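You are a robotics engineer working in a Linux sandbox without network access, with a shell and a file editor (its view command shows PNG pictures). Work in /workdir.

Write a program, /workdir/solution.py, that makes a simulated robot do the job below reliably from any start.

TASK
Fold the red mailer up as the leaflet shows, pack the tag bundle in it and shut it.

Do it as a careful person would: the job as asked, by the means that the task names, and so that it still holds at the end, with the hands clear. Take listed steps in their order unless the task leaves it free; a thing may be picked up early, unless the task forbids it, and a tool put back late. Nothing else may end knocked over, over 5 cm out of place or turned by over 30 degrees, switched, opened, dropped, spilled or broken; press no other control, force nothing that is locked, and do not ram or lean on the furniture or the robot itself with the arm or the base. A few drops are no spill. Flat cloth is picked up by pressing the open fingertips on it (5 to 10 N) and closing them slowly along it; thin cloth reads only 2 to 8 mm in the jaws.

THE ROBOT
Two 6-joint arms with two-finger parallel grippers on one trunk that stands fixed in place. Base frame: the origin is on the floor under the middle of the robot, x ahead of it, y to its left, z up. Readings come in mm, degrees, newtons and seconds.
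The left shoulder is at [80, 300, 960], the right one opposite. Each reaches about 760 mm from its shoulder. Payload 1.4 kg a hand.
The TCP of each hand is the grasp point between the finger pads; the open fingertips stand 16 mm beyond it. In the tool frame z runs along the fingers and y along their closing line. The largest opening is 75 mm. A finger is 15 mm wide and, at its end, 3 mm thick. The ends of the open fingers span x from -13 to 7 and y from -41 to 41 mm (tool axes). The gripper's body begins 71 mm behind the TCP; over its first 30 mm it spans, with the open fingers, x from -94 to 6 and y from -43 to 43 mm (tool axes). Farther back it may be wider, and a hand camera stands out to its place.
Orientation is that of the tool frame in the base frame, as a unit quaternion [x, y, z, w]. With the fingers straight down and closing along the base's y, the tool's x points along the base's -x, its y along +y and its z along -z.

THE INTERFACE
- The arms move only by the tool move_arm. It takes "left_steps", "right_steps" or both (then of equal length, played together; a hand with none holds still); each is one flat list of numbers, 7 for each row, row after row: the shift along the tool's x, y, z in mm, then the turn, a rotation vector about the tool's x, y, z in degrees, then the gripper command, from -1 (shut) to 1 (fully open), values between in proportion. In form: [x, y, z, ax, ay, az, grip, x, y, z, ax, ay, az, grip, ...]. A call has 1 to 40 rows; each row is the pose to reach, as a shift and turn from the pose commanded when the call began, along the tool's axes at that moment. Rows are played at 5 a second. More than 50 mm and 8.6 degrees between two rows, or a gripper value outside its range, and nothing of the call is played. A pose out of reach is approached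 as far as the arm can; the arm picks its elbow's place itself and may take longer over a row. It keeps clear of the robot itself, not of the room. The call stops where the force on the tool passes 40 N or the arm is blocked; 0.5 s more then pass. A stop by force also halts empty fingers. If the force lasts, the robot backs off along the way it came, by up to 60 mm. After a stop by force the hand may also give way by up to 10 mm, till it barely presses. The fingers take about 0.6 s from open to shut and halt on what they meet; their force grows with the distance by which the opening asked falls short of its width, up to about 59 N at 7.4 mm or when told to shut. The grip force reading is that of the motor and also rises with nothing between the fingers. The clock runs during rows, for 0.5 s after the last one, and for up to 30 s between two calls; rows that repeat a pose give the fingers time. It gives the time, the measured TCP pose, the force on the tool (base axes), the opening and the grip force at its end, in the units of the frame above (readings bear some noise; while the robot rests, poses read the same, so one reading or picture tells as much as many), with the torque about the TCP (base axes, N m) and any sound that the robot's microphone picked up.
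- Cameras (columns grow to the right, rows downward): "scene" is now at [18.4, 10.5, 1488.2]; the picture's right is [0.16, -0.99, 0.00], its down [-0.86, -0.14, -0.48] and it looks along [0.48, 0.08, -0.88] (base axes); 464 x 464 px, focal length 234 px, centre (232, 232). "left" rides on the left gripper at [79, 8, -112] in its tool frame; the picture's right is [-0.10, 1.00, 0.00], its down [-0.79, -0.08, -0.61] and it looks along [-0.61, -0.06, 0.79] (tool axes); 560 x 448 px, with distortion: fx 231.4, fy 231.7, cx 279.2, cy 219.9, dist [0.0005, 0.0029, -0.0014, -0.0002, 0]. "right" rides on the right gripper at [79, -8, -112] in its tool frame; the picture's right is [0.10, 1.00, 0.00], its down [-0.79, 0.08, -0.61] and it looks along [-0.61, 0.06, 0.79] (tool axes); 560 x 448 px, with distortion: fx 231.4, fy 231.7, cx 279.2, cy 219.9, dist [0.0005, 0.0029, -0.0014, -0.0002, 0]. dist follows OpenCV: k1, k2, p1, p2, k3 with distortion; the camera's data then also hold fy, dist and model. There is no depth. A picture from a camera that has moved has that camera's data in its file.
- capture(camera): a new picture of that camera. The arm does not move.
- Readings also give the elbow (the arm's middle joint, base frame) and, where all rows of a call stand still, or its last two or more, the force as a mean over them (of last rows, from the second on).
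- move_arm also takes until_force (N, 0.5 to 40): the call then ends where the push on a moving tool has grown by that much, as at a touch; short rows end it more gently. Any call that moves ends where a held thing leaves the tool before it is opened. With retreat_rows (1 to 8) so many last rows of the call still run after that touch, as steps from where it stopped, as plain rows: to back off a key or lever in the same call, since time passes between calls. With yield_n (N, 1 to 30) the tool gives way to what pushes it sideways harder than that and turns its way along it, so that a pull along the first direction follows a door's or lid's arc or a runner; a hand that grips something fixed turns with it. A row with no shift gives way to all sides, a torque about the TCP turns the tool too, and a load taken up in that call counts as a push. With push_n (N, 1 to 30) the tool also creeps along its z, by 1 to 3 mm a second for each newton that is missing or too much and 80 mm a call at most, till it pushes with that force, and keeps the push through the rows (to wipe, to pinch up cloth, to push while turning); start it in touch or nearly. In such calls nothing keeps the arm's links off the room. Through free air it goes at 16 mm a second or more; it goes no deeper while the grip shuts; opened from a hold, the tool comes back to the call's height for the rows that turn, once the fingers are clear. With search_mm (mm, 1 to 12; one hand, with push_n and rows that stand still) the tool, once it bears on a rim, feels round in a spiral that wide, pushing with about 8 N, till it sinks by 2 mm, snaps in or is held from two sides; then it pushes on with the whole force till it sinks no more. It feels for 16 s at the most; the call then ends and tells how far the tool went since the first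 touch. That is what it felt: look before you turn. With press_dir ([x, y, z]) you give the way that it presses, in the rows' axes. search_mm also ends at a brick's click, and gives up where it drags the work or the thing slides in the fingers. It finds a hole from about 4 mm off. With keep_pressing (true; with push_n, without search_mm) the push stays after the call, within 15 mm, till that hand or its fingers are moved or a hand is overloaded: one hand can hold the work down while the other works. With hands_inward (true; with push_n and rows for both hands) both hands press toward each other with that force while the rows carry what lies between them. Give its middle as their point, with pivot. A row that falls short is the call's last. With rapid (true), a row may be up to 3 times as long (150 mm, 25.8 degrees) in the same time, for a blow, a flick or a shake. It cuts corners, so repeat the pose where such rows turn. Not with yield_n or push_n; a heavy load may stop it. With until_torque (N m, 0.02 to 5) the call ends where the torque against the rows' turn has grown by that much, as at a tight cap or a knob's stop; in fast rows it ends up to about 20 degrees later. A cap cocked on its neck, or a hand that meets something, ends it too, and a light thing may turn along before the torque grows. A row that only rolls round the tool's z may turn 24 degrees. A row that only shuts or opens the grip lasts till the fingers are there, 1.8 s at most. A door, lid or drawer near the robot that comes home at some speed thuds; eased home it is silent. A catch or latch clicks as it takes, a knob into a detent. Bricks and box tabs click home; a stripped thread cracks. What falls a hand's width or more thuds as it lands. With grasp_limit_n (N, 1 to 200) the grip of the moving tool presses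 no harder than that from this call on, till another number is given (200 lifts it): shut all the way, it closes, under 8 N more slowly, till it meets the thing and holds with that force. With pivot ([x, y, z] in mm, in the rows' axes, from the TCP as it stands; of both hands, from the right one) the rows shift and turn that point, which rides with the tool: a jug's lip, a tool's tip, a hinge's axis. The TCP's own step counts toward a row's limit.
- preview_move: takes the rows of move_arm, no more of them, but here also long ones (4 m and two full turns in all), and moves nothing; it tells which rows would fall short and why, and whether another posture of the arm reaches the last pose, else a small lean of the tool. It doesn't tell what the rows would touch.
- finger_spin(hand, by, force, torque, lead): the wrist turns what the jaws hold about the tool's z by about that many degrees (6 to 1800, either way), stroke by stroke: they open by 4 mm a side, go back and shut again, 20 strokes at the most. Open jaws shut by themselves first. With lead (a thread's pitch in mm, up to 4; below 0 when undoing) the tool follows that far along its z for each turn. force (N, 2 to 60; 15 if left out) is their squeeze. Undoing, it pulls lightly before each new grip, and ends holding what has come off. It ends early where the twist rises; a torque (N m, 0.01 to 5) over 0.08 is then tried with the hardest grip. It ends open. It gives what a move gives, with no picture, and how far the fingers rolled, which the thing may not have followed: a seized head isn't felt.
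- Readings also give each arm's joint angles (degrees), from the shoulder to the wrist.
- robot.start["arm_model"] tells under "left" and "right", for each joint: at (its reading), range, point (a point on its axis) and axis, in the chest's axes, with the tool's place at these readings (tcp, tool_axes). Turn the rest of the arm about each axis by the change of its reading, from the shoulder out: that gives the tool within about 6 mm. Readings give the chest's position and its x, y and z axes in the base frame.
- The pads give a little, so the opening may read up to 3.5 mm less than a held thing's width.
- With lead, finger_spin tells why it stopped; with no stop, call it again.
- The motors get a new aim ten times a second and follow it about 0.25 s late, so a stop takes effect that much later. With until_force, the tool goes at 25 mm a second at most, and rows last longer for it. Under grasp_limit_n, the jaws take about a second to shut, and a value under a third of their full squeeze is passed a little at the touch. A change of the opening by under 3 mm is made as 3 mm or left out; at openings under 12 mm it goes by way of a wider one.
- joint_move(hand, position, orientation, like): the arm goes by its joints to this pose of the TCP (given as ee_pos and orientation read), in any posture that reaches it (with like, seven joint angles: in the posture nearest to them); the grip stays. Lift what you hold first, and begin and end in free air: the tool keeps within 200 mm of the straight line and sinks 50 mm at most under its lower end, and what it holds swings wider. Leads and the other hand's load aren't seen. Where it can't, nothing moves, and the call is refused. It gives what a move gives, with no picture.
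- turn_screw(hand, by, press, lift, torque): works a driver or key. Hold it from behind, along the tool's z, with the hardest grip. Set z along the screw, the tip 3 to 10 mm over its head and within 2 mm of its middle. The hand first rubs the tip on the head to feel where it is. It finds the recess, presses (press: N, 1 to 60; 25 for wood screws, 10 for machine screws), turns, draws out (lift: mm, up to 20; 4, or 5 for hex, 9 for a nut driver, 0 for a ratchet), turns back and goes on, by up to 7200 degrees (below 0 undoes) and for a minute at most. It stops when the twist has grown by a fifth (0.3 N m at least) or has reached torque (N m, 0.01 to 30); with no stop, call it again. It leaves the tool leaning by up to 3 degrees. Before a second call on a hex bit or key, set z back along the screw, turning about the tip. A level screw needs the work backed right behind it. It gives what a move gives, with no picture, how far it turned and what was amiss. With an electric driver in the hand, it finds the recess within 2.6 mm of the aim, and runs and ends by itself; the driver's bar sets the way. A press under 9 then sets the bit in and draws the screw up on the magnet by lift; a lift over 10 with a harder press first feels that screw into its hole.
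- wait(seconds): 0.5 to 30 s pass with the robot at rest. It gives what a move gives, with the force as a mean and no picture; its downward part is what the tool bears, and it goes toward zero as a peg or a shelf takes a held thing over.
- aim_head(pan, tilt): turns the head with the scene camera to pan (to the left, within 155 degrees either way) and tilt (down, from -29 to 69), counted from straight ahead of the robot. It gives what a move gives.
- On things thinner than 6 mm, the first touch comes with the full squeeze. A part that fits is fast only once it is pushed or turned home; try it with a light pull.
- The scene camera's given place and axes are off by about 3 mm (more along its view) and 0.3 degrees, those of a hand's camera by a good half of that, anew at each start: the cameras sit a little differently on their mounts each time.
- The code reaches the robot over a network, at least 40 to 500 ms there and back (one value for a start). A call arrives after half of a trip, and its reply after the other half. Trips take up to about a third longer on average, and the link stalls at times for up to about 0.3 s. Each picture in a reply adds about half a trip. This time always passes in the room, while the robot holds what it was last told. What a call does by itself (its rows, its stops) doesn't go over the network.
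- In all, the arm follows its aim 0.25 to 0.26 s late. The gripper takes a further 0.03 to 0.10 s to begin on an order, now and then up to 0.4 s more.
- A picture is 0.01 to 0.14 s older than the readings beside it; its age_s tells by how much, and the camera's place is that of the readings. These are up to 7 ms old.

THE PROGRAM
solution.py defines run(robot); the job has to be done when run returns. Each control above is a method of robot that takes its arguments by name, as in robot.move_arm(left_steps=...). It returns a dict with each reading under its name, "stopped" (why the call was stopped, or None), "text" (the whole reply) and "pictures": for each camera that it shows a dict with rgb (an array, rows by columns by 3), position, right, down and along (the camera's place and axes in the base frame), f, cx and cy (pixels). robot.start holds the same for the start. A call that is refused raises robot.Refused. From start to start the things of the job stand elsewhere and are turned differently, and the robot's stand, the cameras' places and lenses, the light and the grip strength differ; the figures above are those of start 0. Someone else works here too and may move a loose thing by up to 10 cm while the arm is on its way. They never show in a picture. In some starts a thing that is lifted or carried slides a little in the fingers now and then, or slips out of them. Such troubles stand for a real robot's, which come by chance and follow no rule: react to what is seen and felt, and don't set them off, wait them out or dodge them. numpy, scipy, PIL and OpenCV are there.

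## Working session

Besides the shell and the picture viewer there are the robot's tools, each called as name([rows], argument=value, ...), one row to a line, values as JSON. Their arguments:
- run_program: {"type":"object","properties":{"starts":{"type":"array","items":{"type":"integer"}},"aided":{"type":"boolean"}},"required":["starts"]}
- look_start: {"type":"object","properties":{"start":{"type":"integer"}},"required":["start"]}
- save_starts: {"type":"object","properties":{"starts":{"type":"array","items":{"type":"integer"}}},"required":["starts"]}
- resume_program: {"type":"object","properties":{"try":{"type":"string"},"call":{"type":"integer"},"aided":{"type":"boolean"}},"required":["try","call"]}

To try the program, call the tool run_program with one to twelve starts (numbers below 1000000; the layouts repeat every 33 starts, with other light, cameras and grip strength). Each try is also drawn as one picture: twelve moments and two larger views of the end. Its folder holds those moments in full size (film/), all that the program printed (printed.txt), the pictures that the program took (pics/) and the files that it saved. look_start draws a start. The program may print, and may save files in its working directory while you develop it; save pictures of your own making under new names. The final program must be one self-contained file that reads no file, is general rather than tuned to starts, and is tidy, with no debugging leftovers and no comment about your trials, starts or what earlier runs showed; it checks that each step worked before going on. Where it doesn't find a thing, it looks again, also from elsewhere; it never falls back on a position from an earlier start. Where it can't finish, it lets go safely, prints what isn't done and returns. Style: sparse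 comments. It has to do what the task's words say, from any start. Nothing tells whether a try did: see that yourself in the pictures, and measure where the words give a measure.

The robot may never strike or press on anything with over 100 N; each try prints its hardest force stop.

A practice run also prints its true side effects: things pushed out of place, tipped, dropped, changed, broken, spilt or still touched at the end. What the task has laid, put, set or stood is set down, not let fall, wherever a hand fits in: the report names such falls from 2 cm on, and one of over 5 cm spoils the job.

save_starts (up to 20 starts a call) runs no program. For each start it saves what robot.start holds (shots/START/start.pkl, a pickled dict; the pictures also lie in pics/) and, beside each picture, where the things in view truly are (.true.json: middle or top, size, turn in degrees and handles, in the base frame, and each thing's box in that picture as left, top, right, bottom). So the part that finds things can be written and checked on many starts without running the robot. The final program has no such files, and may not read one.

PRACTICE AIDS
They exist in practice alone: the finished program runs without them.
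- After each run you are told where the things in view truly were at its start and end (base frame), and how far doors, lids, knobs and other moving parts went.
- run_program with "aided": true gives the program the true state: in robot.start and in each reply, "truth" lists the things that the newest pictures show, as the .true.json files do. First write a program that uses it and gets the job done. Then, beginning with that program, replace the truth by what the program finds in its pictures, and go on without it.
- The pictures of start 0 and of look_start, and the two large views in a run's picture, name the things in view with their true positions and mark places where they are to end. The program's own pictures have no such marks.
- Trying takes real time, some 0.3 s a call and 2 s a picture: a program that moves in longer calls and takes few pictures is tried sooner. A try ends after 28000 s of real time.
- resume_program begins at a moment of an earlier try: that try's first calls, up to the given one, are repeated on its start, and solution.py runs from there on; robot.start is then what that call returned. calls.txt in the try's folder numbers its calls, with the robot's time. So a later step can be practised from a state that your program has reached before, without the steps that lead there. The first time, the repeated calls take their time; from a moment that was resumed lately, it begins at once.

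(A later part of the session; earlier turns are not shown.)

```bash
cd /workdir; cat dev/k_job.py
```

```text
# ---------------------------------------------------------------- folding

LENGTH = {'front': 157, 'back': 157, 'lid': 145, 'tuck': 137, 'outer': 93, 'top': 87, 'ear': 43, 'wing': 83}
WORKER = {-1: 'left', 1: 'right'}
WALLS = 'front', 'back'
LID_DEPTH = 78  # from the TCP to the crease of the pinched lid


def moment(kind, angle):
    """What it takes to fold a crease so far, in N mm."""
    return 0.028 * LENGTH[kind] * np.clip(0.41 * angle + 8, 0, max(angle, 0))


def pad(R, toward, width):
    """The end of the pad of the finger that lies toward a side."""
    return vec(1, np.sign(R[:, 1] @ toward) * width / 2, 16)


def side_angles(s, outer, top, inner):
    return {('outer', s): outer, ('top', s): top, ('inner', s): inner}


def wall_grip(box, angle, width=SHUT):
    box = box.but({'front': angle})
    return Aim(box.at(-42, -WALL - 22, CARD / 2, 'front'), frame(box.way(0, 1, 0, 'front'), box.way(-1, 0)), width)


def way_to(start, end):
    return places_between(start, vec(*end[:2], start[2] + wrap(end[2] - start[2])))


class Folder(Mover):
    def __init__(self, robot):
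        super().__init__(robot)
        self.lid_depth = LID_DEPTH

    def hold(self, hand, work, boxes, spots, force=20):
        """Pins the card down on one of these spots, clear of the other hand's work and of the card in all these states."""
        card = np.vstack([card_points(box, ['bottom']) for box in boxes])
        card = card[card[:, 2] > TABLE + 4]
        work = work[::max(len(work) // 7, 1)] + work[-1:]
        out = outward(hand, self.box.origin)[0]

        def options():
            for tilt in (30, 20, 42):
                for azimuth in (0, 25, 50, -25, 75):
                    for roll in (0, 45, -45, 90, -90):
                        R = frame(pointing(out - SIGN[hand] * azimuth, tilt), -pointing(out, 90)) @ spin([0, 0, roll])
                        yield from (Aim(self.box.at(u, v, CARD), R, tip=lowest_tip(R)) for u, v in spots)

        def room(aim):
            own = min(self.room(hand, [aim], work[-1]), hand_gap(aim, card).min(initial=99) + 6)
            return own if own < 4 else min(own, self.room(OTHER[hand], work, aim, alone=False))

        aim = choose(options(), room)
        if self.room(hand, [aim], alone=False) < min(room(aim), 15):
            self.park(OTHER[hand])
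        self.travel(hand, aim.shifted(-aim.R[:, 2] * 60))
        self.confirm()
        self.go(hand, aim.shifted(-aim.R[:, 2] * 4), speed=100)
        self.go(hand, aim.shifted(UP * 2), aim.but(push=-UP * 4), aim.but(push=-UP * force), speed=50)

    def steady(self, s, work):
        """Lays the slopes of both fingers on a side: on its ears, which stands the walls upright, or on its finished wall."""
        hand = WORKER[s]
        ears = (self.box.angles['front ear', s] + self.box.angles['back ear', s]) / 2
        first = min(self.box.angles[wall] for wall in WALLS)

        def skis(R, angle, force=0):
            box = self.box
            if box.angles['outer', s] > 80:
                return Aim(box.at(s * 78, -12, 48.6), R, 24, -UP * force, vec(-15, 0, 6))
            p = box.local(box.but({'front': angle, ('front ear', s): ears}).at(s * (EAR + 33), -WALL - 34.5, 0.8, ('front ear', s)))
            return Aim(box.at(p[0], 0, p[2]), R, min(OPEN, -2 * p[1] * (R[:, 1] @ box.way(0, 1)) * s - 6), -UP * force, vec(-21, 0, 0))

        def room(R):
            return min(self.room(hand, [skis(R, first), skis(R, 90)], work[0]), self.room(WORKER[-s], work, skis(R, 90), alone=False))

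        ways = [self.box.way(-s * cos(turn), sin(turn)) for turn in (0, -10, -20, 10, -30)]
        R = choose((frame(way * sin(tilt) - UP * cos(tilt), way) for tilt in (44, 50) for way in ways), room, 14)
        self.travel(hand, skis(R, first).shifted(UP * 30))
        self.confirm()
        self.go(hand, skis(R, first).shifted(UP * 3), skis(R, first, 7), skis(R, first, 7), speed=50)
        self.play({hand: [skis(R, a, 11) for a in np.arange(min(first, 90), 93, 6)] + [skis(R, 92, 17)]})
        self.box = self.box.but({'front': 90, 'back': 90})
        self.see()

    def release(self, hand):
        self.let_go(hand)
        self.park(hand, OTHER[hand])

    def pry(self, hand, edge, angles, force):
        """Lifts a flat flap by the friction of a pad on its cut edge; gives the way off it."""
        def pushed(angle, along, down=0, out=0):
            aim, inward = edge(angle)
            return aim.shifted(-inward * out, push=inward * along - UP * down)
        self.travel(hand, pushed(0, 0, out=4).shifted(UP * 30))
        self.go(hand, pushed(0, 0, out=4).shifted(UP * 3), speed=80)
        touch = (0, 1, 4), (0, 5, 4), (0, 5, 4), (3, 5, 2), (6, 4), (6, 4), (force(0) + 1, 2.5), (force(0), 1)
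        self.play({hand: [pushed(0, *x) for x in touch] + [pushed(a, force(a)) for a in angles]})
        return pushed(angles[-1], 0), pushed(angles[-1] * 0.8, 0, out=22)

    # ------------------------------------------------------------ back wall

    def lid_edge(self, chord):
        box = self.box
        R, r = frame(box.way(0, -sin(4), -cos(4)), box.way(-1, 0)), TIP - WALL - min(chord, 45) ** 2 / 400
        return (Aim(box.at(0, WALL + r * cos(chord), r * sin(chord) + 0.2), R, 70, tip=pad(R, box.way(0, 1), 70)),
                box.way(0, -cos(chord), -sin(chord)))

    def lid_grip(self, back, bend, width=SHUT, share=0.0, place=None):
        box = Mailer(self.box.place if place is None else place, {'back': back, 'lid': bend})
        force = share * (moment('back', back) + moment('lid', -bend)) / (LID - WALL)
        return Aim(box.at(0, LID, CARD / 2, 'lid'), frame(box.way(0, -1, 0, 'lid'), box.way(-1, 0)), width,
                   force * box.way(0, 0, 1, 'back'), vec(1, 0, self.lid_depth))

    def lift_lid(self):
        hand = 'left'
        # a first lift leaves the edge just off the table, where the pad gets below it
        self.go(hand, *self.pry(hand, self.lid_edge, np.arange(1, 20, 2), lambda a: 7), speed=60)
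        for _ in range(5):
            self.pry(hand, self.lid_edge, np.r_[1:30:2, 31:65:3], lambda a: np.interp(a, (15, 40, 55), (4, 2, 1)))
            self.go(hand, self.lid_edge(0)[0].but(p=self.box.at(0, 84, 98), push=self.box.way(0, -1.5)), speed=70)
            back = self.see({'back': 33, 'lid': 59}, {'back': 0, 'lid': 0}).angles['back']
            if back > 15:
                return self.pinch_lid(back, 88 - back)
            self.box = self.box.but({'back': 0, 'lid': 0})
        raise Trouble("the lid doesn't lift")

    def pinch_lid(self, back, bend):
        self.lid_depth = LID_DEPTH
        self.go('left', self.lid_grip(back, bend, 30), *[self.lid_grip(back, bend)] * 4, speed=60, grasp_limit_n=40)
        crease, tool = self.see({'back': back, 'lid': bend}).at(0, LID, CARD / 2, 'lid'), self.arms['left'].actual()
        self.lid_depth = (crease - tool.tcp()) @ tool.R[:, 2]

    def take_lid(self):
        """Takes the raised lid between the fingers, coming from its side."""
        self.lid_depth, back = LID_DEPTH, self.box.angles['back']
        bend = np.clip(self.box.angles['lid'], self.upright(self.box.place) - back - 12, 95 - back)
        wide = self.lid_grip(back, (bend + self.box.angles['lid']) / 2, OPEN)
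        self.travel('left', wide.shifted(self.box.way(-150, 0)))
        self.confirm()
        self.go('left', wide, speed=90)
        self.pinch_lid(back, bend)

    def upright(self, place):
        """The angle at which the left arm can hold the lid with the blank at a place."""
        return choose(range(82, 120, 4), lambda back: self.arms['left'].joints(self.lid_grip(back, 0, place=place).shifted(UP * 4))[1], 8)

    def back_wall(self):
        grip, flat = self.lid_grip, self.box.at(0, TIP, 0, 'tuck')[2] < TABLE + 60
        if flat:
            self.box = Mailer(self.box.place)
            self.bring_blank()
        self.loose |= {'back', 'lid'}
        self.hold('right', [self.lid_edge(0)[0], self.lid_edge(40)[0], grip(90, 0), grip(140, -45)],
                  [self.box.but({'back': 140, 'lid': -45})], [(0, -18), (15, -18)])
        self.see()
        self.lift_lid() if flat else self.take_lid()
        self.go('left', *[grip(*x, share=1) for x in ((42, 45), (55, 32), (72, 16), (90, 0)) if x[0] > self.box.angles['back']], speed=60)
        self.go('left', *[grip(*x, share=1) for x in ((110, -20), (125, -35), (140, -45))], speed=70)
        self.peek()  #D
        self.go('left', grip(120, -30, share=0.5), grip(100, -15), grip(82, 0), speed=70)
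        self.see({'back': 82, 'lid': 0})
        self.go('left', grip(82, 0).shifted(UP * 4))
        self.let_go('right')
        self.park('right')
        self.drag_by_lid()

    def drag_by_lid(self):
        """Takes the blank to where its front wall sticks out over the table's edge."""
        path = way_to(self.box.place, self.edge_place)
        backs = np.maximum.accumulate([self.upright(place) for place in path])
        back = backs[-1]
        self.go('left', *[self.lid_grip(a, 0, place=place).shifted(UP * 4) for a, place in zip(backs, path)], speed=100)
        self.box = self.box.but({'back': back, 'lid': 0}).at_place(self.edge_place)
        box, wide = self.see(), self.lid_grip(back, 0, OPEN, place=self.edge_place)
        self.hold('right', [wide], [box], [(104, 0), (150, 0)], 12)
        self.go('left', wide, wide.shifted(box.way(-150, 0)), speed=100)
        self.box = box.but({'back': 72, 'lid': -12})
        self.let_go('right')
        self.park()

    # ------------------------------------------------------------ front wall

    def front_push(self, lean, angle, share=1.0):
        """The outer pad on the front wall, at first on its overhanging edge; the tool starts with this lean."""
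        box, width = self.box, np.interp(angle, (0, 40, 90), (75, 70, 30))
        R = frame(box.way(0.1, sin(np.interp(angle, (0, 60), (lean, 10))), -1), box.way(-1, 0))
        if angle < 80:
            p, push = box.at(-42, -WALL - 45.5 * cos(angle), 0.8 + 45.5 * sin(angle)) + R[:, 2] * 8, box.way(0, 4)
        else:
            p = box.but({'front': angle}).at(-42, -WALL - 38, 0, 'front')
            push = moment('front', angle) / 38 * box.way(0, sin(angle), cos(angle))
        return Aim(p, R, width, push * share, pad(R, box.way(0, -1), width))

    def front_wall(self):
        hand = 'left'
        if not 7 < self.table.front - self.box.at(-42, -RIM)[0] < 35 or abs(wrap(self.box.place[2] + 90)) > 15:
            self.take_lid()
            self.drag_by_lid()
            self.see()
        self.loose.add('front')
        out = self.box.way(0, -6)
        lean = choose(range(10, -20, -4), lambda x: self.room(hand, [self.front_push(x, 0, 0).shifted(out)]), 5, -np.inf)
        push = partial(self.front_push, lean)
        self.hold('right', [push(a) for a in range(0, 141, 20)], [self.box.but({'front': a}) for a in (90, 140)], [(40, 22), (55, 10)])
        self.see()
        start = push(0, 0).shifted(out)
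        self.travel(hand, start.shifted(UP * 40))
        self.go(hand, start, speed=80)
        self.go(hand, push(0), speed=30)
        self.play({hand: [push(a) for a in range(0, 141, 5)] + [push(a, 0) for a in range(135, 80, -10)]})
        if self.see({'front': 80}, {'front': 0}).angles['front'] < 50:
            raise Trouble("the front wall doesn't lift")
        self.go(hand, wall_grip(self.box, 88, 30), *[wall_grip(self.box, 88)] * 3, speed=60, grasp_limit_n=30)
        self.let_go('right')
        self.park('right')
        self.drag_by_wall(88, 74)

    def drag_by_wall(self, angle, rest):
        """Takes the box by its front wall to where the hands have room."""
        box, hand = self.box, 'left'
        self.go(hand, *[wall_grip(Mailer(place), angle) for place in way_to(box.place, self.bench_place)], speed=80)
        self.box = box = box.but({'front': rest}).at_place(self.bench_place)
        self.go(hand, wall_grip(box, rest), wall_grip(box, rest, 30), wall_grip(box, rest, 30), speed=60)
        self.let_go(hand)
        self.park(hand)

    def centre_box(self):
        """Brings the box back to its place if it has got away from it."""
        miss = self.box.place - self.bench_place
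        if np.abs(miss[:2]).max() > 25 or abs(wrap(miss[2])) > 10:
            angle = self.box.angles['front']
            grip = wall_grip(self.box, angle, 30)
            self.travel('left', grip.shifted(-60 * grip.R[:, 2]))
            self.confirm()
            self.go('left', wall_grip(self.box, angle, 30), *[wall_grip(self.box, angle)] * 3, speed=60, grasp_limit_n=30)
            self.drag_by_wall(angle, angle)
            self.see(place=(12, 12, 10))

    # ------------------------------------------------------------ ears

    def ear_push(self, s, wall, angle, share=1.0):
        box, name, t = self.box, (wall + ' ear', s), 1 if wall == 'back' else -1
        bent = box.but({name: angle, wall: np.interp(angle, (0, 110, 160), (box.angles[wall], 58, 45))})
        p, turn = bent.at(s * (EAR + 29), t * (WALL + 15), -4, name), np.interp(angle, (0, 90, 160), (-10, 0, 35))
        R = facing(WORKER[s], p, box.way(-s * cos(turn) * sin(38), t * sin(turn) * sin(38), -cos(38)), box.way(-s, 0))
        return Aim(p, R, SHUT, share * moment('ear', angle) / 29 * bent.way(0, 0, 1, name), vec(1, 0, 16))

    def ears(self, s):
        hand = WORKER[s]
        self.centre_box()
        self.hold(OTHER[hand], [self.ear_push(s, wall, a) for wall in WALLS for a in (-25, 60, 110, 160)], [self.box], [(-s * 10, 0), (-s * 25, 0)])
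        self.see()
        for wall in WALLS:
            name, push = (wall + ' ear', s), partial(self.ear_push, s, wall)
            self.loose.add(name)
            for dwell in (10, 25, 40):
                first = self.box.angles[name] - 25
                if first > 60:
                    break
                self.travel(hand, push(first, 0).shifted(-40 * push(first).R[:, 2]))
                self.go(hand, push(first, 0))
                self.play({hand: [push(a) for a in np.arange(first + 10, 162, 9)] + [push(162)] * dwell + [push(a, 0) for a in range(150, 60, -14)]})
                self.let_go(hand, 50)
                self.see({name: 88, wall: 55}, {})
        self.release(OTHER[hand])

    # ------------------------------------------------------------ side walls

    def side_lean(self, s, lean):
        return self.box.R @ spin([0, s * lean, 0]) @ spin([28, 0, 0]) @ frame(-UP, (0, -1, 0))

    def side_edge(self, s, angle):
        box, R = self.box, self.side_lean(s, 4)
        return (Aim(box.at(s * (131 + 47 * cos(angle)), -22, 47 * sin(angle) + 0.2), R, 40, tip=pad(R, box.way(s, 0), 40) + (6, 0, 0)),
                box.way(-s * cos(angle), 0, -sin(angle)))

    def side_push(self, s, outer, over, lean=0, width=SHUT, reach=23, share=1.0):
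        """One finger on the inner wall, which is turned by over against the outer wall."""
        box = self.box
        bent = box.but(side_angles(s, outer, over / 2, over / 2))
        p, R = bent.at(s * (INNER + reach), -6, 0, ('inner', s)), self.side_lean(s, lean)
        arms = [box.local(p) - box.local(bent.at(s * u, 0, 0.8, on)) for u, on in ((SIDE, 'bottom'), (130, ('top', s)))]
        force = np.linalg.solve([(-a[2], s * a[0]) for a in arms], [moment('outer', outer), moment('top', over / 2)])
        force *= share * min(1, 4.5 / max(np.linalg.norm(force), 1e-6))
        tip = pad(R, box.way(-s, 0), width + np.interp(outer + over, (170, 200), (5.6, 0))) + (5, 0, 0)
        return Aim(p, R, width, box.way(s * force[0], 0, force[1]), tip)

    def lift_side(self, s):
        for _ in range(6):
            if self.box.at(s * END, 0, 0, ('inner', s))[2] > TABLE + 11:
                return
            self.go(WORKER[s], *self.pry(WORKER[s], partial(self.side_edge, s), np.arange(4, 77, 6), lambda a: 4), speed=60)
            self.see(side_angles(s, 0, 17, 3), side_angles(s, 0, 0, 0))
        raise Trouble("a side doesn't lift")

    def roll_side(self, s):
        hand, way, push = WORKER[s], self.box.way, partial(self.side_push, s)
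        under = push(0, 25, 50, share=0)
        self.travel(hand, under.shifted(way(s * 45, 0, 25)))
        self.go(hand, under.shifted(way(s * 30, 0)), under, push(10, 42, 50, share=0.5), push(35, 50, 45), push(50, 54, 35),
                push(65, 60, 22, 25), push(80, 66, 10, 45), push(90, 75, 0, 56, 30), speed=45)
        self.go(hand, *[push(*x, 32) for x in ((88, 105, -5, 56), (88, 130, -12, 54), (90, 152, -20, 42))], speed=45)
        self.peek()  #D

    def lock_side(self, s):
        """Pinches the doubled wall and slides down it till the tab drops into its slot."""
        hand, R = WORKER[s], self.side_lean(s, -20)

        def pinch(u, z, width=None):
            gap = (SIDE + CARD / 2 - u) * cos(20) + (48.6 - z) * sin(20)
            return Aim(self.box.at(s * u, -6, z), R, gap if width is None else width, tip=pad(R, self.box.way(-s, 0), gap) + (5, 0, 0))
        self.heard = ''
        self.go(hand, pinch(62, 19), pinch(62, 19), speed=40)
        shut = pinch(75.2, 22.5, SHUT)
        self.go(hand, pinch(68, 20.5, SHUT), *[shut] * 4, grasp_limit_n=30)
        self.peek()  #D
        self.go(hand, shut, shut, shut.shifted(-UP * 12), speed=15, grasp_limit_n=5)
        self.peek()  #D
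        self.go(hand, *[shut.shifted(-UP * 5, width=34)] * 3, grasp_limit_n=200)
        self.let_go(hand)
        return 'click' in self.heard

    def side(self, s):
        self.centre_box()
        self.loose |= set(side_angles(s, 0, 0, 0))
        push = partial(self.side_push, s)
        self.steady(-s, [self.side_edge(s, 76)[0], push(90, 75, 0, 56, 30), push(90, 152, -20, 42, 32), push(90, 180, -20, 12, 25)])
        self.lift_side(s)
        self.roll_side(s)
        self.box = self.box.but({**side_angles(s, 90, 90, 90), ('front ear', s): 90, ('back ear', s): 90})
        if not self.lock_side(s):
            raise Trouble("a side wall's tab didn't click")
        self.loose -= {*side_angles(s, 0, 0, 0), ('front ear', s), ('back ear', s), *WALLS}
        self.release(WORKER[-s])

    # ------------------------------------------------------------ lid

    def wing_tilt(self, s, turn):
        return self.box.R @ spin([0, 0, -s * turn]) @ frame((-s * sin(50), 0, -cos(50)), (s, 0, 0))

    def wing_grip(self, s, angle, width=SHUT):
        p = self.box.but({'lid': 0, ('wing', s): angle}).at(s * (WING + 16), LID + 48, CARD / 2, ('wing', s))
        return Aim(p, self.wing_tilt(s, angle), width, tip=vec(-5, 0, 16))

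    def wing_squeeze(self, s, angle, lid=0, behind=0):
        """The front finger on the wing, the other one behind the lid."""
        box = self.box.but({'lid': 0})
        p, R = box.but({('wing', s): angle, 'lid': lid}).at(s * (WING + 23), LID + 52, 0, ('wing', s)), self.wing_tilt(s, 0)
        width = box.local(p, 'lid')[2] + behind
        tip = pad(R, box.way(0, -1), width + np.interp(angle, (70, 110), (5.6, 0))) - (6, 0, 0)
        return Aim(p, R, width, box.way(-s * np.interp(angle, (60, 100, 140), (0, 3.5, 0)), 0), tip)

    def wing(self, s):
        hand, grip, squeeze = WORKER[s], partial(self.wing_grip, s), partial(self.wing_squeeze, s)
        self.centre_box()
        self.loose.add(('wing', s))
        self.steady(-s, [grip(0), grip(60), grip(115), squeeze(165)])
        way = self.box.way
        if self.box.angles['wing', s] < 35:
            start = grip(0, 60).shifted(way(0, 8))
            self.travel(hand, start.shifted(way(s * 45, 0, 15)))
            self.go(hand, start, grip(0, 30), *[grip(0)] * 3, speed=80, grasp_limit_n=25)
            self.play({hand: [grip(a) for a in np.r_[np.linspace(5, 115, 23), np.linspace(108, 60, 8)]] + [grip(60, 16)] * 2})
            self.go(hand, grip(60, 16).shifted(way(s * 22, -38, 10)), speed=80)
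            self.peek()  #D
        else:
            self.travel(hand, squeeze(55, -10, 36).shifted(way(s * 50, -10, 5)))
        start = squeeze(55, -10, 36)
        self.go(hand, start.shifted(way(s * 35, -10, 5)), start.shifted(way(s * 12, 0)), speed=120)
        self.go(hand, *[squeeze(*x) for x in ((70, -10, 36), (95, -11, 36), (115, -13, 36), (128, -8, 15), (142, 0, 0), (168, 0, 0), (168, 0, 0))], speed=45)
        self.peek()  #D
        loose = squeeze(168).about(POINT).but(width=62).shifted(way(0, -17))
        self.go(hand, loose, loose.shifted(way(s * 50, 0, 20)), speed=60)
        self.box = self.box.but({('wing', s): 88, 'lid': -8})
        self.release(OTHER[hand])

    def tuck_grip(self, lid, tuck, width=SHUT):
        box = self.box.but({'lid': lid, 'tuck': tuck})
        return Aim(box.at(-25, TUCK + 12, CARD / 2, 'tuck'), frame(box.way(0, -1, 0, 'tuck'), box.way(-1, 0)), width)

    def tuck_squeeze(self, lid, tuck, tilt=8, behind=0, reach=28, force=0):
        """One finger on the tuck flap, the other behind or on the lid."""
        box = self.box.but({'lid': lid, 'tuck': tuck})
        lean = np.interp(self.bench_place[0], (410, 480), (16, 25))
        p, R = box.at(-12, TUCK + reach, 0, 'tuck'), box.R @ spin([tilt, 0, 0]) @ frame((sin(lean), 0, -cos(lean)), (-1, 0, 0))
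        width = box.local(p, 'lid')[2] / cos(lid - tilt) + behind
        tip = pad(R, box.way(0, -1), width + np.interp(tuck + lid - tilt, (70, 110), (5.6, 0))) + (6, 0, 0)
        return Aim(p, R, width, unit(box.at(-12, LID, 0, 'lid') - p) * force, tip)

    def lid_press(self, lid, tilt, width, force):
        R = self.tuck_squeeze(lid, 90, tilt).R
        return Aim(self.box.but({'lid': lid}).at(-12, TUCK - 26, 0, 'lid'), R, width, -UP * force, pad(R, self.box.way(0, 1), width) + (6, 0, 0))

    def fold_tuck(self):
        hand, grip = 'left', self.tuck_grip
        start = grip(0, 8, 70).shifted(self.box.way(0, 14))
        self.travel(hand, choose((start.shifted(UP * up) for up in (50, 40, 30)), lambda aim: self.room(hand, [aim]), 4))
        self.go(hand, start, grip(4, 8, 30), *[grip(4, 8)] * 3, speed=80, grasp_limit_n=25)
        self.play({hand: [grip(4 - 22 * t, 8 + 92 * t) for t in np.linspace(0.05, 1, 20)]
                   + [grip(-18 + 14 * t, 100 - 48 * t) for t in np.linspace(0.15, 1, 7)] + [grip(-4, 52, 24)] * 2})
        self.go(hand, grip(-4, 52, 24).shifted(-grip(-4, 52).R[:, 2] * 40), speed=80)
        self.see({'lid': -8, 'tuck': 50}, {'lid': -8})

    def lid(self):
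        hand, grip, squeeze, press = 'left', self.tuck_grip, self.tuck_squeeze, self.lid_press
        self.centre_box()
        self.loose.add('tuck')
        self.steady(1, [grip(4, 8), grip(-7, 50), grip(-18, 100), squeeze(15, 64, 0, 25), squeeze(0, 165)])
        for _ in range(3):
            if self.box.angles['tuck'] < 35:
                self.fold_tuck()
        start = squeeze(-8, 50, 8, 25, 31)
        self.travel(hand, start.shifted(self.box.way(0, 8, 20)))
        self.go(hand, start.shifted(self.box.way(0, 4, 4)), squeeze(8, 54, 4, 25, 30, 0.5), squeeze(16, 64, -2, 20, 29, 1),
                squeeze(20, 80, -8, 15, force=2), squeeze(22, 95, -8, 6, force=3), squeeze(22, 106, -8, force=3), squeeze(24, 112, -8),
                speed=45, grasp_limit_n=40)
        self.peek()  #D
        self.let_go('right')
        self.play({hand: [squeeze(a, 112, a - 32) for a in np.linspace(28, 75, 14)]})
        self.peek()  #D
        self.go(hand, press(75, 25, 42, 2), press(78, 5, 52, 3), speed=45)
        self.go(hand, press(89, 0, 56, 5), press(93, 0, 56, 10), press(93, 0, 56, 10), speed=30)
        self.peek()  #D
        self.box = self.box.but({'lid': 91, 'tuck': 88})
        self.park('right')
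        # a crease that is held for a while springs back less
        self.pause(8)
        self.release(hand)
```

```bash
cd /workdir; cat dev/d_arm.py dev/e_room.py dev/f_hands.py
```

```text
# ---------------------------------------------------------------- moving

POINT = vec(0, 0, 16)  # the ends of the shut fingers, in the tool frame
SHUT, OPEN = 0.0, 75.0


class Trouble(Exception):
    pass


class Aim:
    """A wanted place p of a point of the tool, with its orientation, opening and the force it is to push with."""

    def __init__(self, p, R, width=SHUT, push=(0, 0, 0), tip=POINT):
        self.p, self.R, self.width = np.array(p, float), R, width
        self.push, self.tip = np.array(push, float), np.array(tip, float)

    def but(self, **changes):
        return Aim(**{**vars(self), **changes})

    def shifted(self, by, **changes):
        return self.but(p=self.p + by, **changes)

    def about(self, tip):
        return self.but(p=self.p + self.R @ (tip - self.tip), tip=tip)

    def tcp(self):
        return self.p - self.R @ self.tip

    def toward(self, b, t):
        def mix(x, y):
            return x + (y - x) * t
        return Aim(mix(self.p, b.p), self.R @ spin(rotvec(self.R.T @ b.R) * t), mix(self.width, b.width),
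                   mix(self.push, b.push), mix(self.tip, b.tip))


class Arm:
    def __init__(self, hand, reading):
        self.hand, self.cal, self.astray = hand, CAL_MEAN.copy(), False
        self.read(reading)
        self.sent = self.q.copy()
        self.aim = self.actual()

    def read(self, reading):
        R = Rotation.from_quat(reading[self.hand + '_orientation']).as_matrix()
        self.q = ik(self.hand, np.array(reading[self.hand + '_ee_pos'], float), R)[0]
        self.width = reading[self.hand + '_gripper_width']
        self.force = np.array(reading[self.hand + '_contact_force'], float)

    def bent(self):
        return self.q + sag(self.hand, self.q) + FLEX * (self.q - self.sent)

    def actual(self, tip=POINT):
        return Aim(*true_pose(self.hand, self.cal, self.bent()), self.width, tip=0 * UP).about(tip)

    def joints(self, aim):
        """The angles to command for an aim, and their margin."""
        B, base = spin([self.cal[9], self.cal[10], 0]), shoulder(self.hand)
        q, margin = ik(self.hand, base + B.T @ (aim.tcp() - base - self.cal[6:9]), B.T @ aim.R)
        p, R, axes, points = fk(self.hand, q)
        give = (1 + FLEX) * np.degrees(levers(axes, points, p + R @ aim.tip) @ aim.push / STIFF)
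        return q - self.cal[:6] - sag(self.hand, q) + give, margin

    def aim_at(self, q, width):
        return Aim(*true_pose(self.hand, self.cal, q + sag(self.hand, q)), width, tip=0 * UP).about(POINT)

    def pushing(self, tip=POINT):
        """The force that the tool pushes with, told from the joints' give."""
        p, R, axes, points = fk(self.hand, self.q)
        weight = 1 / vec(1.3, 1.5, 1.5, 0.1, 0.1, 0.1)
        A = levers(axes, points, p + R @ tip) * weight[:, None]
        return np.linalg.lstsq(A, np.radians(self.sent - self.q) * STIFF * weight, rcond=None)[0]


class Motion:
    def __init__(self, robot):
        self.robot = robot
        self.arms = {h: Arm(h, robot.start) for h in HANDS}
        self.heard = ''

    def row_count(self, hand, a, b, speed):
        (p0, R0), (p1, R1) = (fk(hand, self.arms[hand].joints(x)[0])[:2] for x in (a, b))
        far = max(np.linalg.norm(p1 - p0), np.linalg.norm(b.p - a.p))
        return int(max(far / (speed / 5), np.linalg.norm(rotvec(R0.T @ R1)) / min(7, speed / 10), abs(b.width - a.width) / 25) + 0.99) or 1

    def swing(self, hand, aim, start=None, pace=1.0):
        """Rows on which the joints turn evenly."""
        arm = self.arms[hand]
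        start = start or arm.aim
        q0, q1 = arm.joints(start)[0], arm.joints(aim)[0]
        poses = [fk(hand, q0 + (q1 - q0) * t)[:2] for t in np.linspace(0, 1, 9)]
        steps = [max(np.linalg.norm(b[0] - a[0]) / 42, np.linalg.norm(rotvec(a[1].T @ b[1])) / 7.5)
                 for a, b in zip(poses, poses[1:])]
        n = int(max(8 * max(steps) / pace, abs(aim.width - start.width) / 25)) + 1
        return [arm.aim_at(q0 + (q1 - q0) * t, start.width + (aim.width - start.width) * t)
                for t in np.arange(1, n) / n] + [aim]

    def play(self, rows, **options):
        """Plays the rows of one hand or both."""
        for hand, aims in rows.items():
            if min(self.arms[hand].joints(aim)[1] for aim in aims) < 0:
                raise Trouble(f"the {hand} arm doesn't reach")
        count = max(map(len, rows.values()))
        for first in range(0, count, 40):
            steps, ends = {}, {}
            for hand, aims in rows.items():
                arm = self.arms[hand]
                p0, R0 = fk(hand, arm.sent)[:2]
                steps[hand + '_steps'] = numbers = []
                for i in range(first, min(first + 40, count)):
                    aim = aims[min(i, len(aims) - 1)]
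                    q = arm.joints(aim)[0]
                    p, R = fk(hand, q)[:2]
                    numbers += map(float, [*(R0.T @ (p - p0)), *rotvec(R0.T @ R), np.clip(aim.width / 37.5 - 1, -1, 1)])
                    ends[hand] = q, aim
            try:
                self.take(self.robot.move_arm(**steps, **options), ends)
            except self.robot.Refused as refusal:
                raise Trouble(str(refusal))

    def take(self, reply, ends):
        self.heard += reply['text']
        short = reply['stopped'] or ('out of reach' in reply['text'] and 'out of reach')
        for hand, arm in self.arms.items():
            arm.read(reply)
            if hand in ends:
                arm.sent, arm.aim = ends[hand]
                if short:
                    arm.sent, arm.astray = arm.q.copy(), True
                    arm.aim = arm.actual()
        if short:
            raise Trouble(f'the arm stopped: {short}')

    def settle(self, hand):
        """Makes the command agree with the arm again after a move that fell short."""
        arm = self.arms[hand]
        p, R = fk(hand, arm.q)[:2]
        with suppress(self.robot.Refused):
            self.take(self.robot.joint_move(hand=hand, position=p.tolist(), orientation=Rotation.from_matrix(R).as_quat().tolist()),
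                      {hand: (arm.q.copy(), arm.actual())})
        arm.astray = False

    def go(self, hand, *aims, speed=120, **options):
        self.together({hand: aims}, speed, **options)

    def together(self, ways, speed, **options):
        """Moves the hands, in step, along straight lines through their aims."""
        rows = {hand: [self.arms[hand].aim] for hand in ways}
        for goals in zip(*ways.values()):
            legs = [(hand, rows[hand][-1].about(b.tip), b) for hand, b in zip(ways, goals)]
            count = max(self.row_count(*leg, speed) for leg in legs)
            for hand, a, b in legs:
                rows[hand] += [a.toward(b, (i + 1) / count) for i in range(count)]
        self.play({hand: aims[1:] for hand, aims in rows.items()}, **options)

    def pause(self, seconds):
        self.take(self.robot.wait(seconds=seconds), {})


# ---------------------------------------------------------------- room for the hands

def block(*corners):
    hull = ConvexHull(np.array(corners, float))
    return np.unique(hull.equations.round(5), axis=0), hull.points


def slab(*levels):
    """A convex piece from its cuts across the tool: (z, x from, x to, y from, y to) each."""
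    return block(*[(x, y, z) for z, x0, x1, y0, y1 in levels for x in (x0, x1) for y in (y0, y1)])


FINGER = [slab((16, -5, 7, 0, 2.8), (-13, -33, 7, 0, 9)), slab((-13, -33, 7, 0, 9), (-52, -72, 7, 0, 25), (-68, -80, 7, 0, 25))]
PALM = [slab((-64, -94, 7, -43, 43), (-101, -94, 7, -43, 43)), slab((-101, -78, -10, -34, 34), (-170, -78, -10, -34, 34)),
        slab((-100, -10, 100, -20, 20), (-138, -10, 100, -20, 20))]
# balls round the links: link, place, radius
BALLS = np.array([(0, 0, 0, -150, 43), (0, 12, 0, -80, 36), (0, 16, 0, -17, 36), (1, -5, 0, -60, 49), (1, -67, 0, 0, 36),
                  (1, 0, 0, -6, 36), (2, -44, 0, -150, 33), (2, -55, 22, -72, 41), (2, -55, -22, -72, 41),
                  (2, -20, 0, -35, 30), (2, 88, 0, -120, 14)], float)


def skin(pieces, step=14):
    """Points along the edges of convex pieces."""
    points = [a + (b - a) * t for _, corners in pieces for i, a in enumerate(corners) for j, b in enumerate(corners[:i])
              if i ^ j in (1, 2) or i - j == 4 for t in np.linspace(0, 1, int(np.linalg.norm(b - a) / step) + 2)]
    return np.unique(np.round(points, 2), axis=0)


FINGER_SKIN, PALM_SKIN = skin(FINGER), skin(PALM, 20)


def hand_points(aim):
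    finger = FINGER_SKIN + (0, aim.width / 2, 0)
    return np.vstack([finger, finger * (1, -1, 1), PALM_SKIN]) @ aim.R.T + aim.tcp()


def hand_gap(aim, points):
    """How far each point is from the hand."""
    local = (points - aim.tcp()) @ aim.R
    beside = np.column_stack([local[:, 0], np.abs(local[:, 1]) - aim.width / 2, local[:, 2]])
    return np.min([(p @ planes[:, :3].T + planes[:, 3]).max(1)
                   for p, pieces in ((beside, FINGER), (local, PALM)) for planes, _ in pieces], axis=0)


def arm_balls(hand, q):
    p, R, axes, points = fk(hand, q)
    links = [(frame(points[k] - points[k - 1], cross(axes[1], points[k] - points[k - 1])), points[k]) for k in (3, 4)]
    links.append((R, p))
    return np.array([links[int(b[0])][0] @ b[1:4] + links[int(b[0])][1] for b in BALLS])


def arms_gap(left, right):
    """The room between the two arms' links, from their balls."""
    gap = np.linalg.norm(left[:, None] - right, axis=2) - BALLS[:, 4:] - BALLS[:, 4]
    gap[7:, 7:] = np.inf
    return gap.min()


def body_gap(points, radius=0):
    """How far points stay from the slab that carries the arms."""
    ahead, above = points[:, 0] - 170, np.abs(points[:, 2] - 830) - 40
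    return (np.hypot(np.maximum(ahead, 0), np.maximum(above, 0)) + np.minimum(np.maximum(ahead, above), 0) - radius).min()


def arm_pieces(hand, q, aim):
    """The arm and its hand as convex pieces, a little too large, for masking them in pictures."""
    ball = np.array([unit(v) for v in np.mgrid[-1:2, -1:2, -1:2].reshape(3, -1).T if v.any()])
    points = fk(hand, q)[3]
    links = [np.vstack([a + (b - a) * t + ball * 52 for t in (0, 0.5, 1)]) for a, b in zip(points[1:4], points[2:5])]
    fingers = [(skin([piece]) + (0, aim.width / 2, 0)) * (1, side, 1) for piece in FINGER for side in (1, -1)]
    return links, [piece @ aim.R.T + aim.tcp() for piece in fingers + [skin([piece]) for piece in PALM]]


# ---------------------------------------------------------------- hands at the table

PARK = vec(-45, 0, 100, 70, 90, 0)


def pointing(azimuth, tilt):
    return vec(cos(azimuth) * sin(tilt), sin(azimuth) * sin(tilt), -cos(tilt))


def lowest_tip(R):
    """The point of the shut fingers that meets the table first."""
    return vec(1 - np.clip(30 * R[2, 0], -6, 6), -np.clip(15 * R[2, 1], -2.7, 2.7), 16)


def facing(hand, p, z, x, most=106):
    """An orientation with z as given and x as near to the wanted way as the wrist can roll."""
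    R = frame(z, x)
    for _ in range(4):
        roll = ik(hand, p - R @ POINT, R)[0][5]
        R = R @ spin([0, 0, SIGN[hand] * (roll - np.clip(roll, -most, most))])
    return R


class Hands(Motion):
    def __init__(self, robot):
        super().__init__(robot)
        self.box = self.bundle = self.table = None

    def shape(self, hand, aim):
        q, margin = self.arms[hand].joints(aim)
        return aim, hand_points(aim), arm_balls(hand, q), margin

    def room(self, hand, aims, other=None, card=None, floor=None, alone=True):
        """The least room, in mm, that a hand has at these aims; a joint's margin counts 1 mm a degree."""
        beside, its_points, its_balls, _ = self.shape(OTHER[hand], other or self.arms[OTHER[hand]].aim)
        gaps = []
        for aim, points, balls, margin in (self.shape(hand, aim) for aim in aims):
            gaps.append([margin, arms_gap(balls, its_balls), hand_gap(aim, its_points).min(), hand_gap(beside, points).min(),
                         body_gap(points), body_gap(balls[:9], BALLS[:9, 4]),
                         points[-len(PALM_SKIN):, 2].min() - TABLE if floor is None else points[:, 2].min() - TABLE - floor,
                         99 if card is None else hand_gap(aim, card).min(),
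                         self.table.leaflet_gap(points)])
        self.gaps = np.min(gaps, axis=0)
        return self.gaps.min() if alone else self.gaps[1:4].min()

    def things(self):
        points = card_points(self.box)
        return points if self.bundle is None else np.vstack([points, self.bundle.points()])

    def travel(self, hand, goal):
        """Takes a free hand to a goal on a way that keeps clear of everything."""
        arm, things = self.arms[hand], self.things()
        start = arm.aim.but(push=0 * UP)
        middle = (arm.joints(start)[0] + arm.joints(goal)[0]) / 2
        park = arm.aim_at(PARK, goal.width)
        ways = [[]] + [[arm.aim_at(middle - (0, up, 0, 0, 0, 0), goal.width)] for up in (8, 16, 26)]
        for up in (50, 110):
            a, b = start.shifted(UP * up), goal.shifted(UP * up)
            ways += [[a], [b], [a, b]]
        a, b = (x.shifted(-50 * x.R[:, 2] + 20 * UP) for x in (start, goal))
        ways += [[a], [b], [a, b], [park], [a, park, b]]
        needed = min(self.room(hand, [start, goal], card=things, floor=0) - 3, 15)
        best = -np.inf, None
        for way in ways:
            stops = [start] + way + [goal]
            rows = sum((self.swing(hand, b, a) for a, b in zip(stops, stops[1:])), [])
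            best = max(best, (self.room(hand, rows, card=things, floor=0), rows), key=lambda x: x[0])
            if best[0] >= needed:
                break
        if best[0] < min(needed, 2):
            raise Trouble(f'no free way for the {hand} hand')
        self.play({hand: best[1]})

    def parked(self, hand):
        return np.abs(self.arms[hand].sent - PARK).max() < 10

    def park(self, *hands):
        for hand in hands or HANDS:
            if not self.parked(hand):
                self.travel(hand, self.arms[hand].aim_at(PARK, SHUT))

    def let_go(self, hand, back=70):
        aim = self.arms[hand].aim.but(push=0 * UP)
        self.go(hand, aim, aim.shifted(UP * 4), aim.shifted(-aim.R[:, 2] * back), speed=90)

    def free_hands(self):
        """Lets go of whatever the hands hold or press on, and takes them out of the way."""
        order = sorted(HANDS, key=lambda hand: np.linalg.norm(self.arms[hand].aim.push))
        for hand in order:
            arm = self.arms[hand]
            with suppress(Trouble):
                if arm.astray:
                    self.settle(hand)
                if not self.parked(hand):
                    loose = arm.actual().but(width=min(arm.width + 16, OPEN))
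                    ways = [loose.shifted(way * far) for far in (70, 40) for way in (-loose.R[:, 2], UP, unit(UP - loose.R[:, 2]))]
                    self.go(hand, loose, loose, choose(ways, lambda aim: self.room(hand, [aim]), 5, -np.inf), speed=60, grasp_limit_n=200)
        for hand in order * 2:
            with suppress(Trouble):
                self.park(hand)


def choose(options, room, enough=10, least=0):
    """The first option with enough room, else the one with the most."""
    best = -np.inf, None
    for option in options:
        best = max(best, (room(option), option), key=lambda x: x[0])
        if best[0] >= enough:
            break
    if best[0] < least:
        raise Trouble('no room for the hands')
    return best[1]
```

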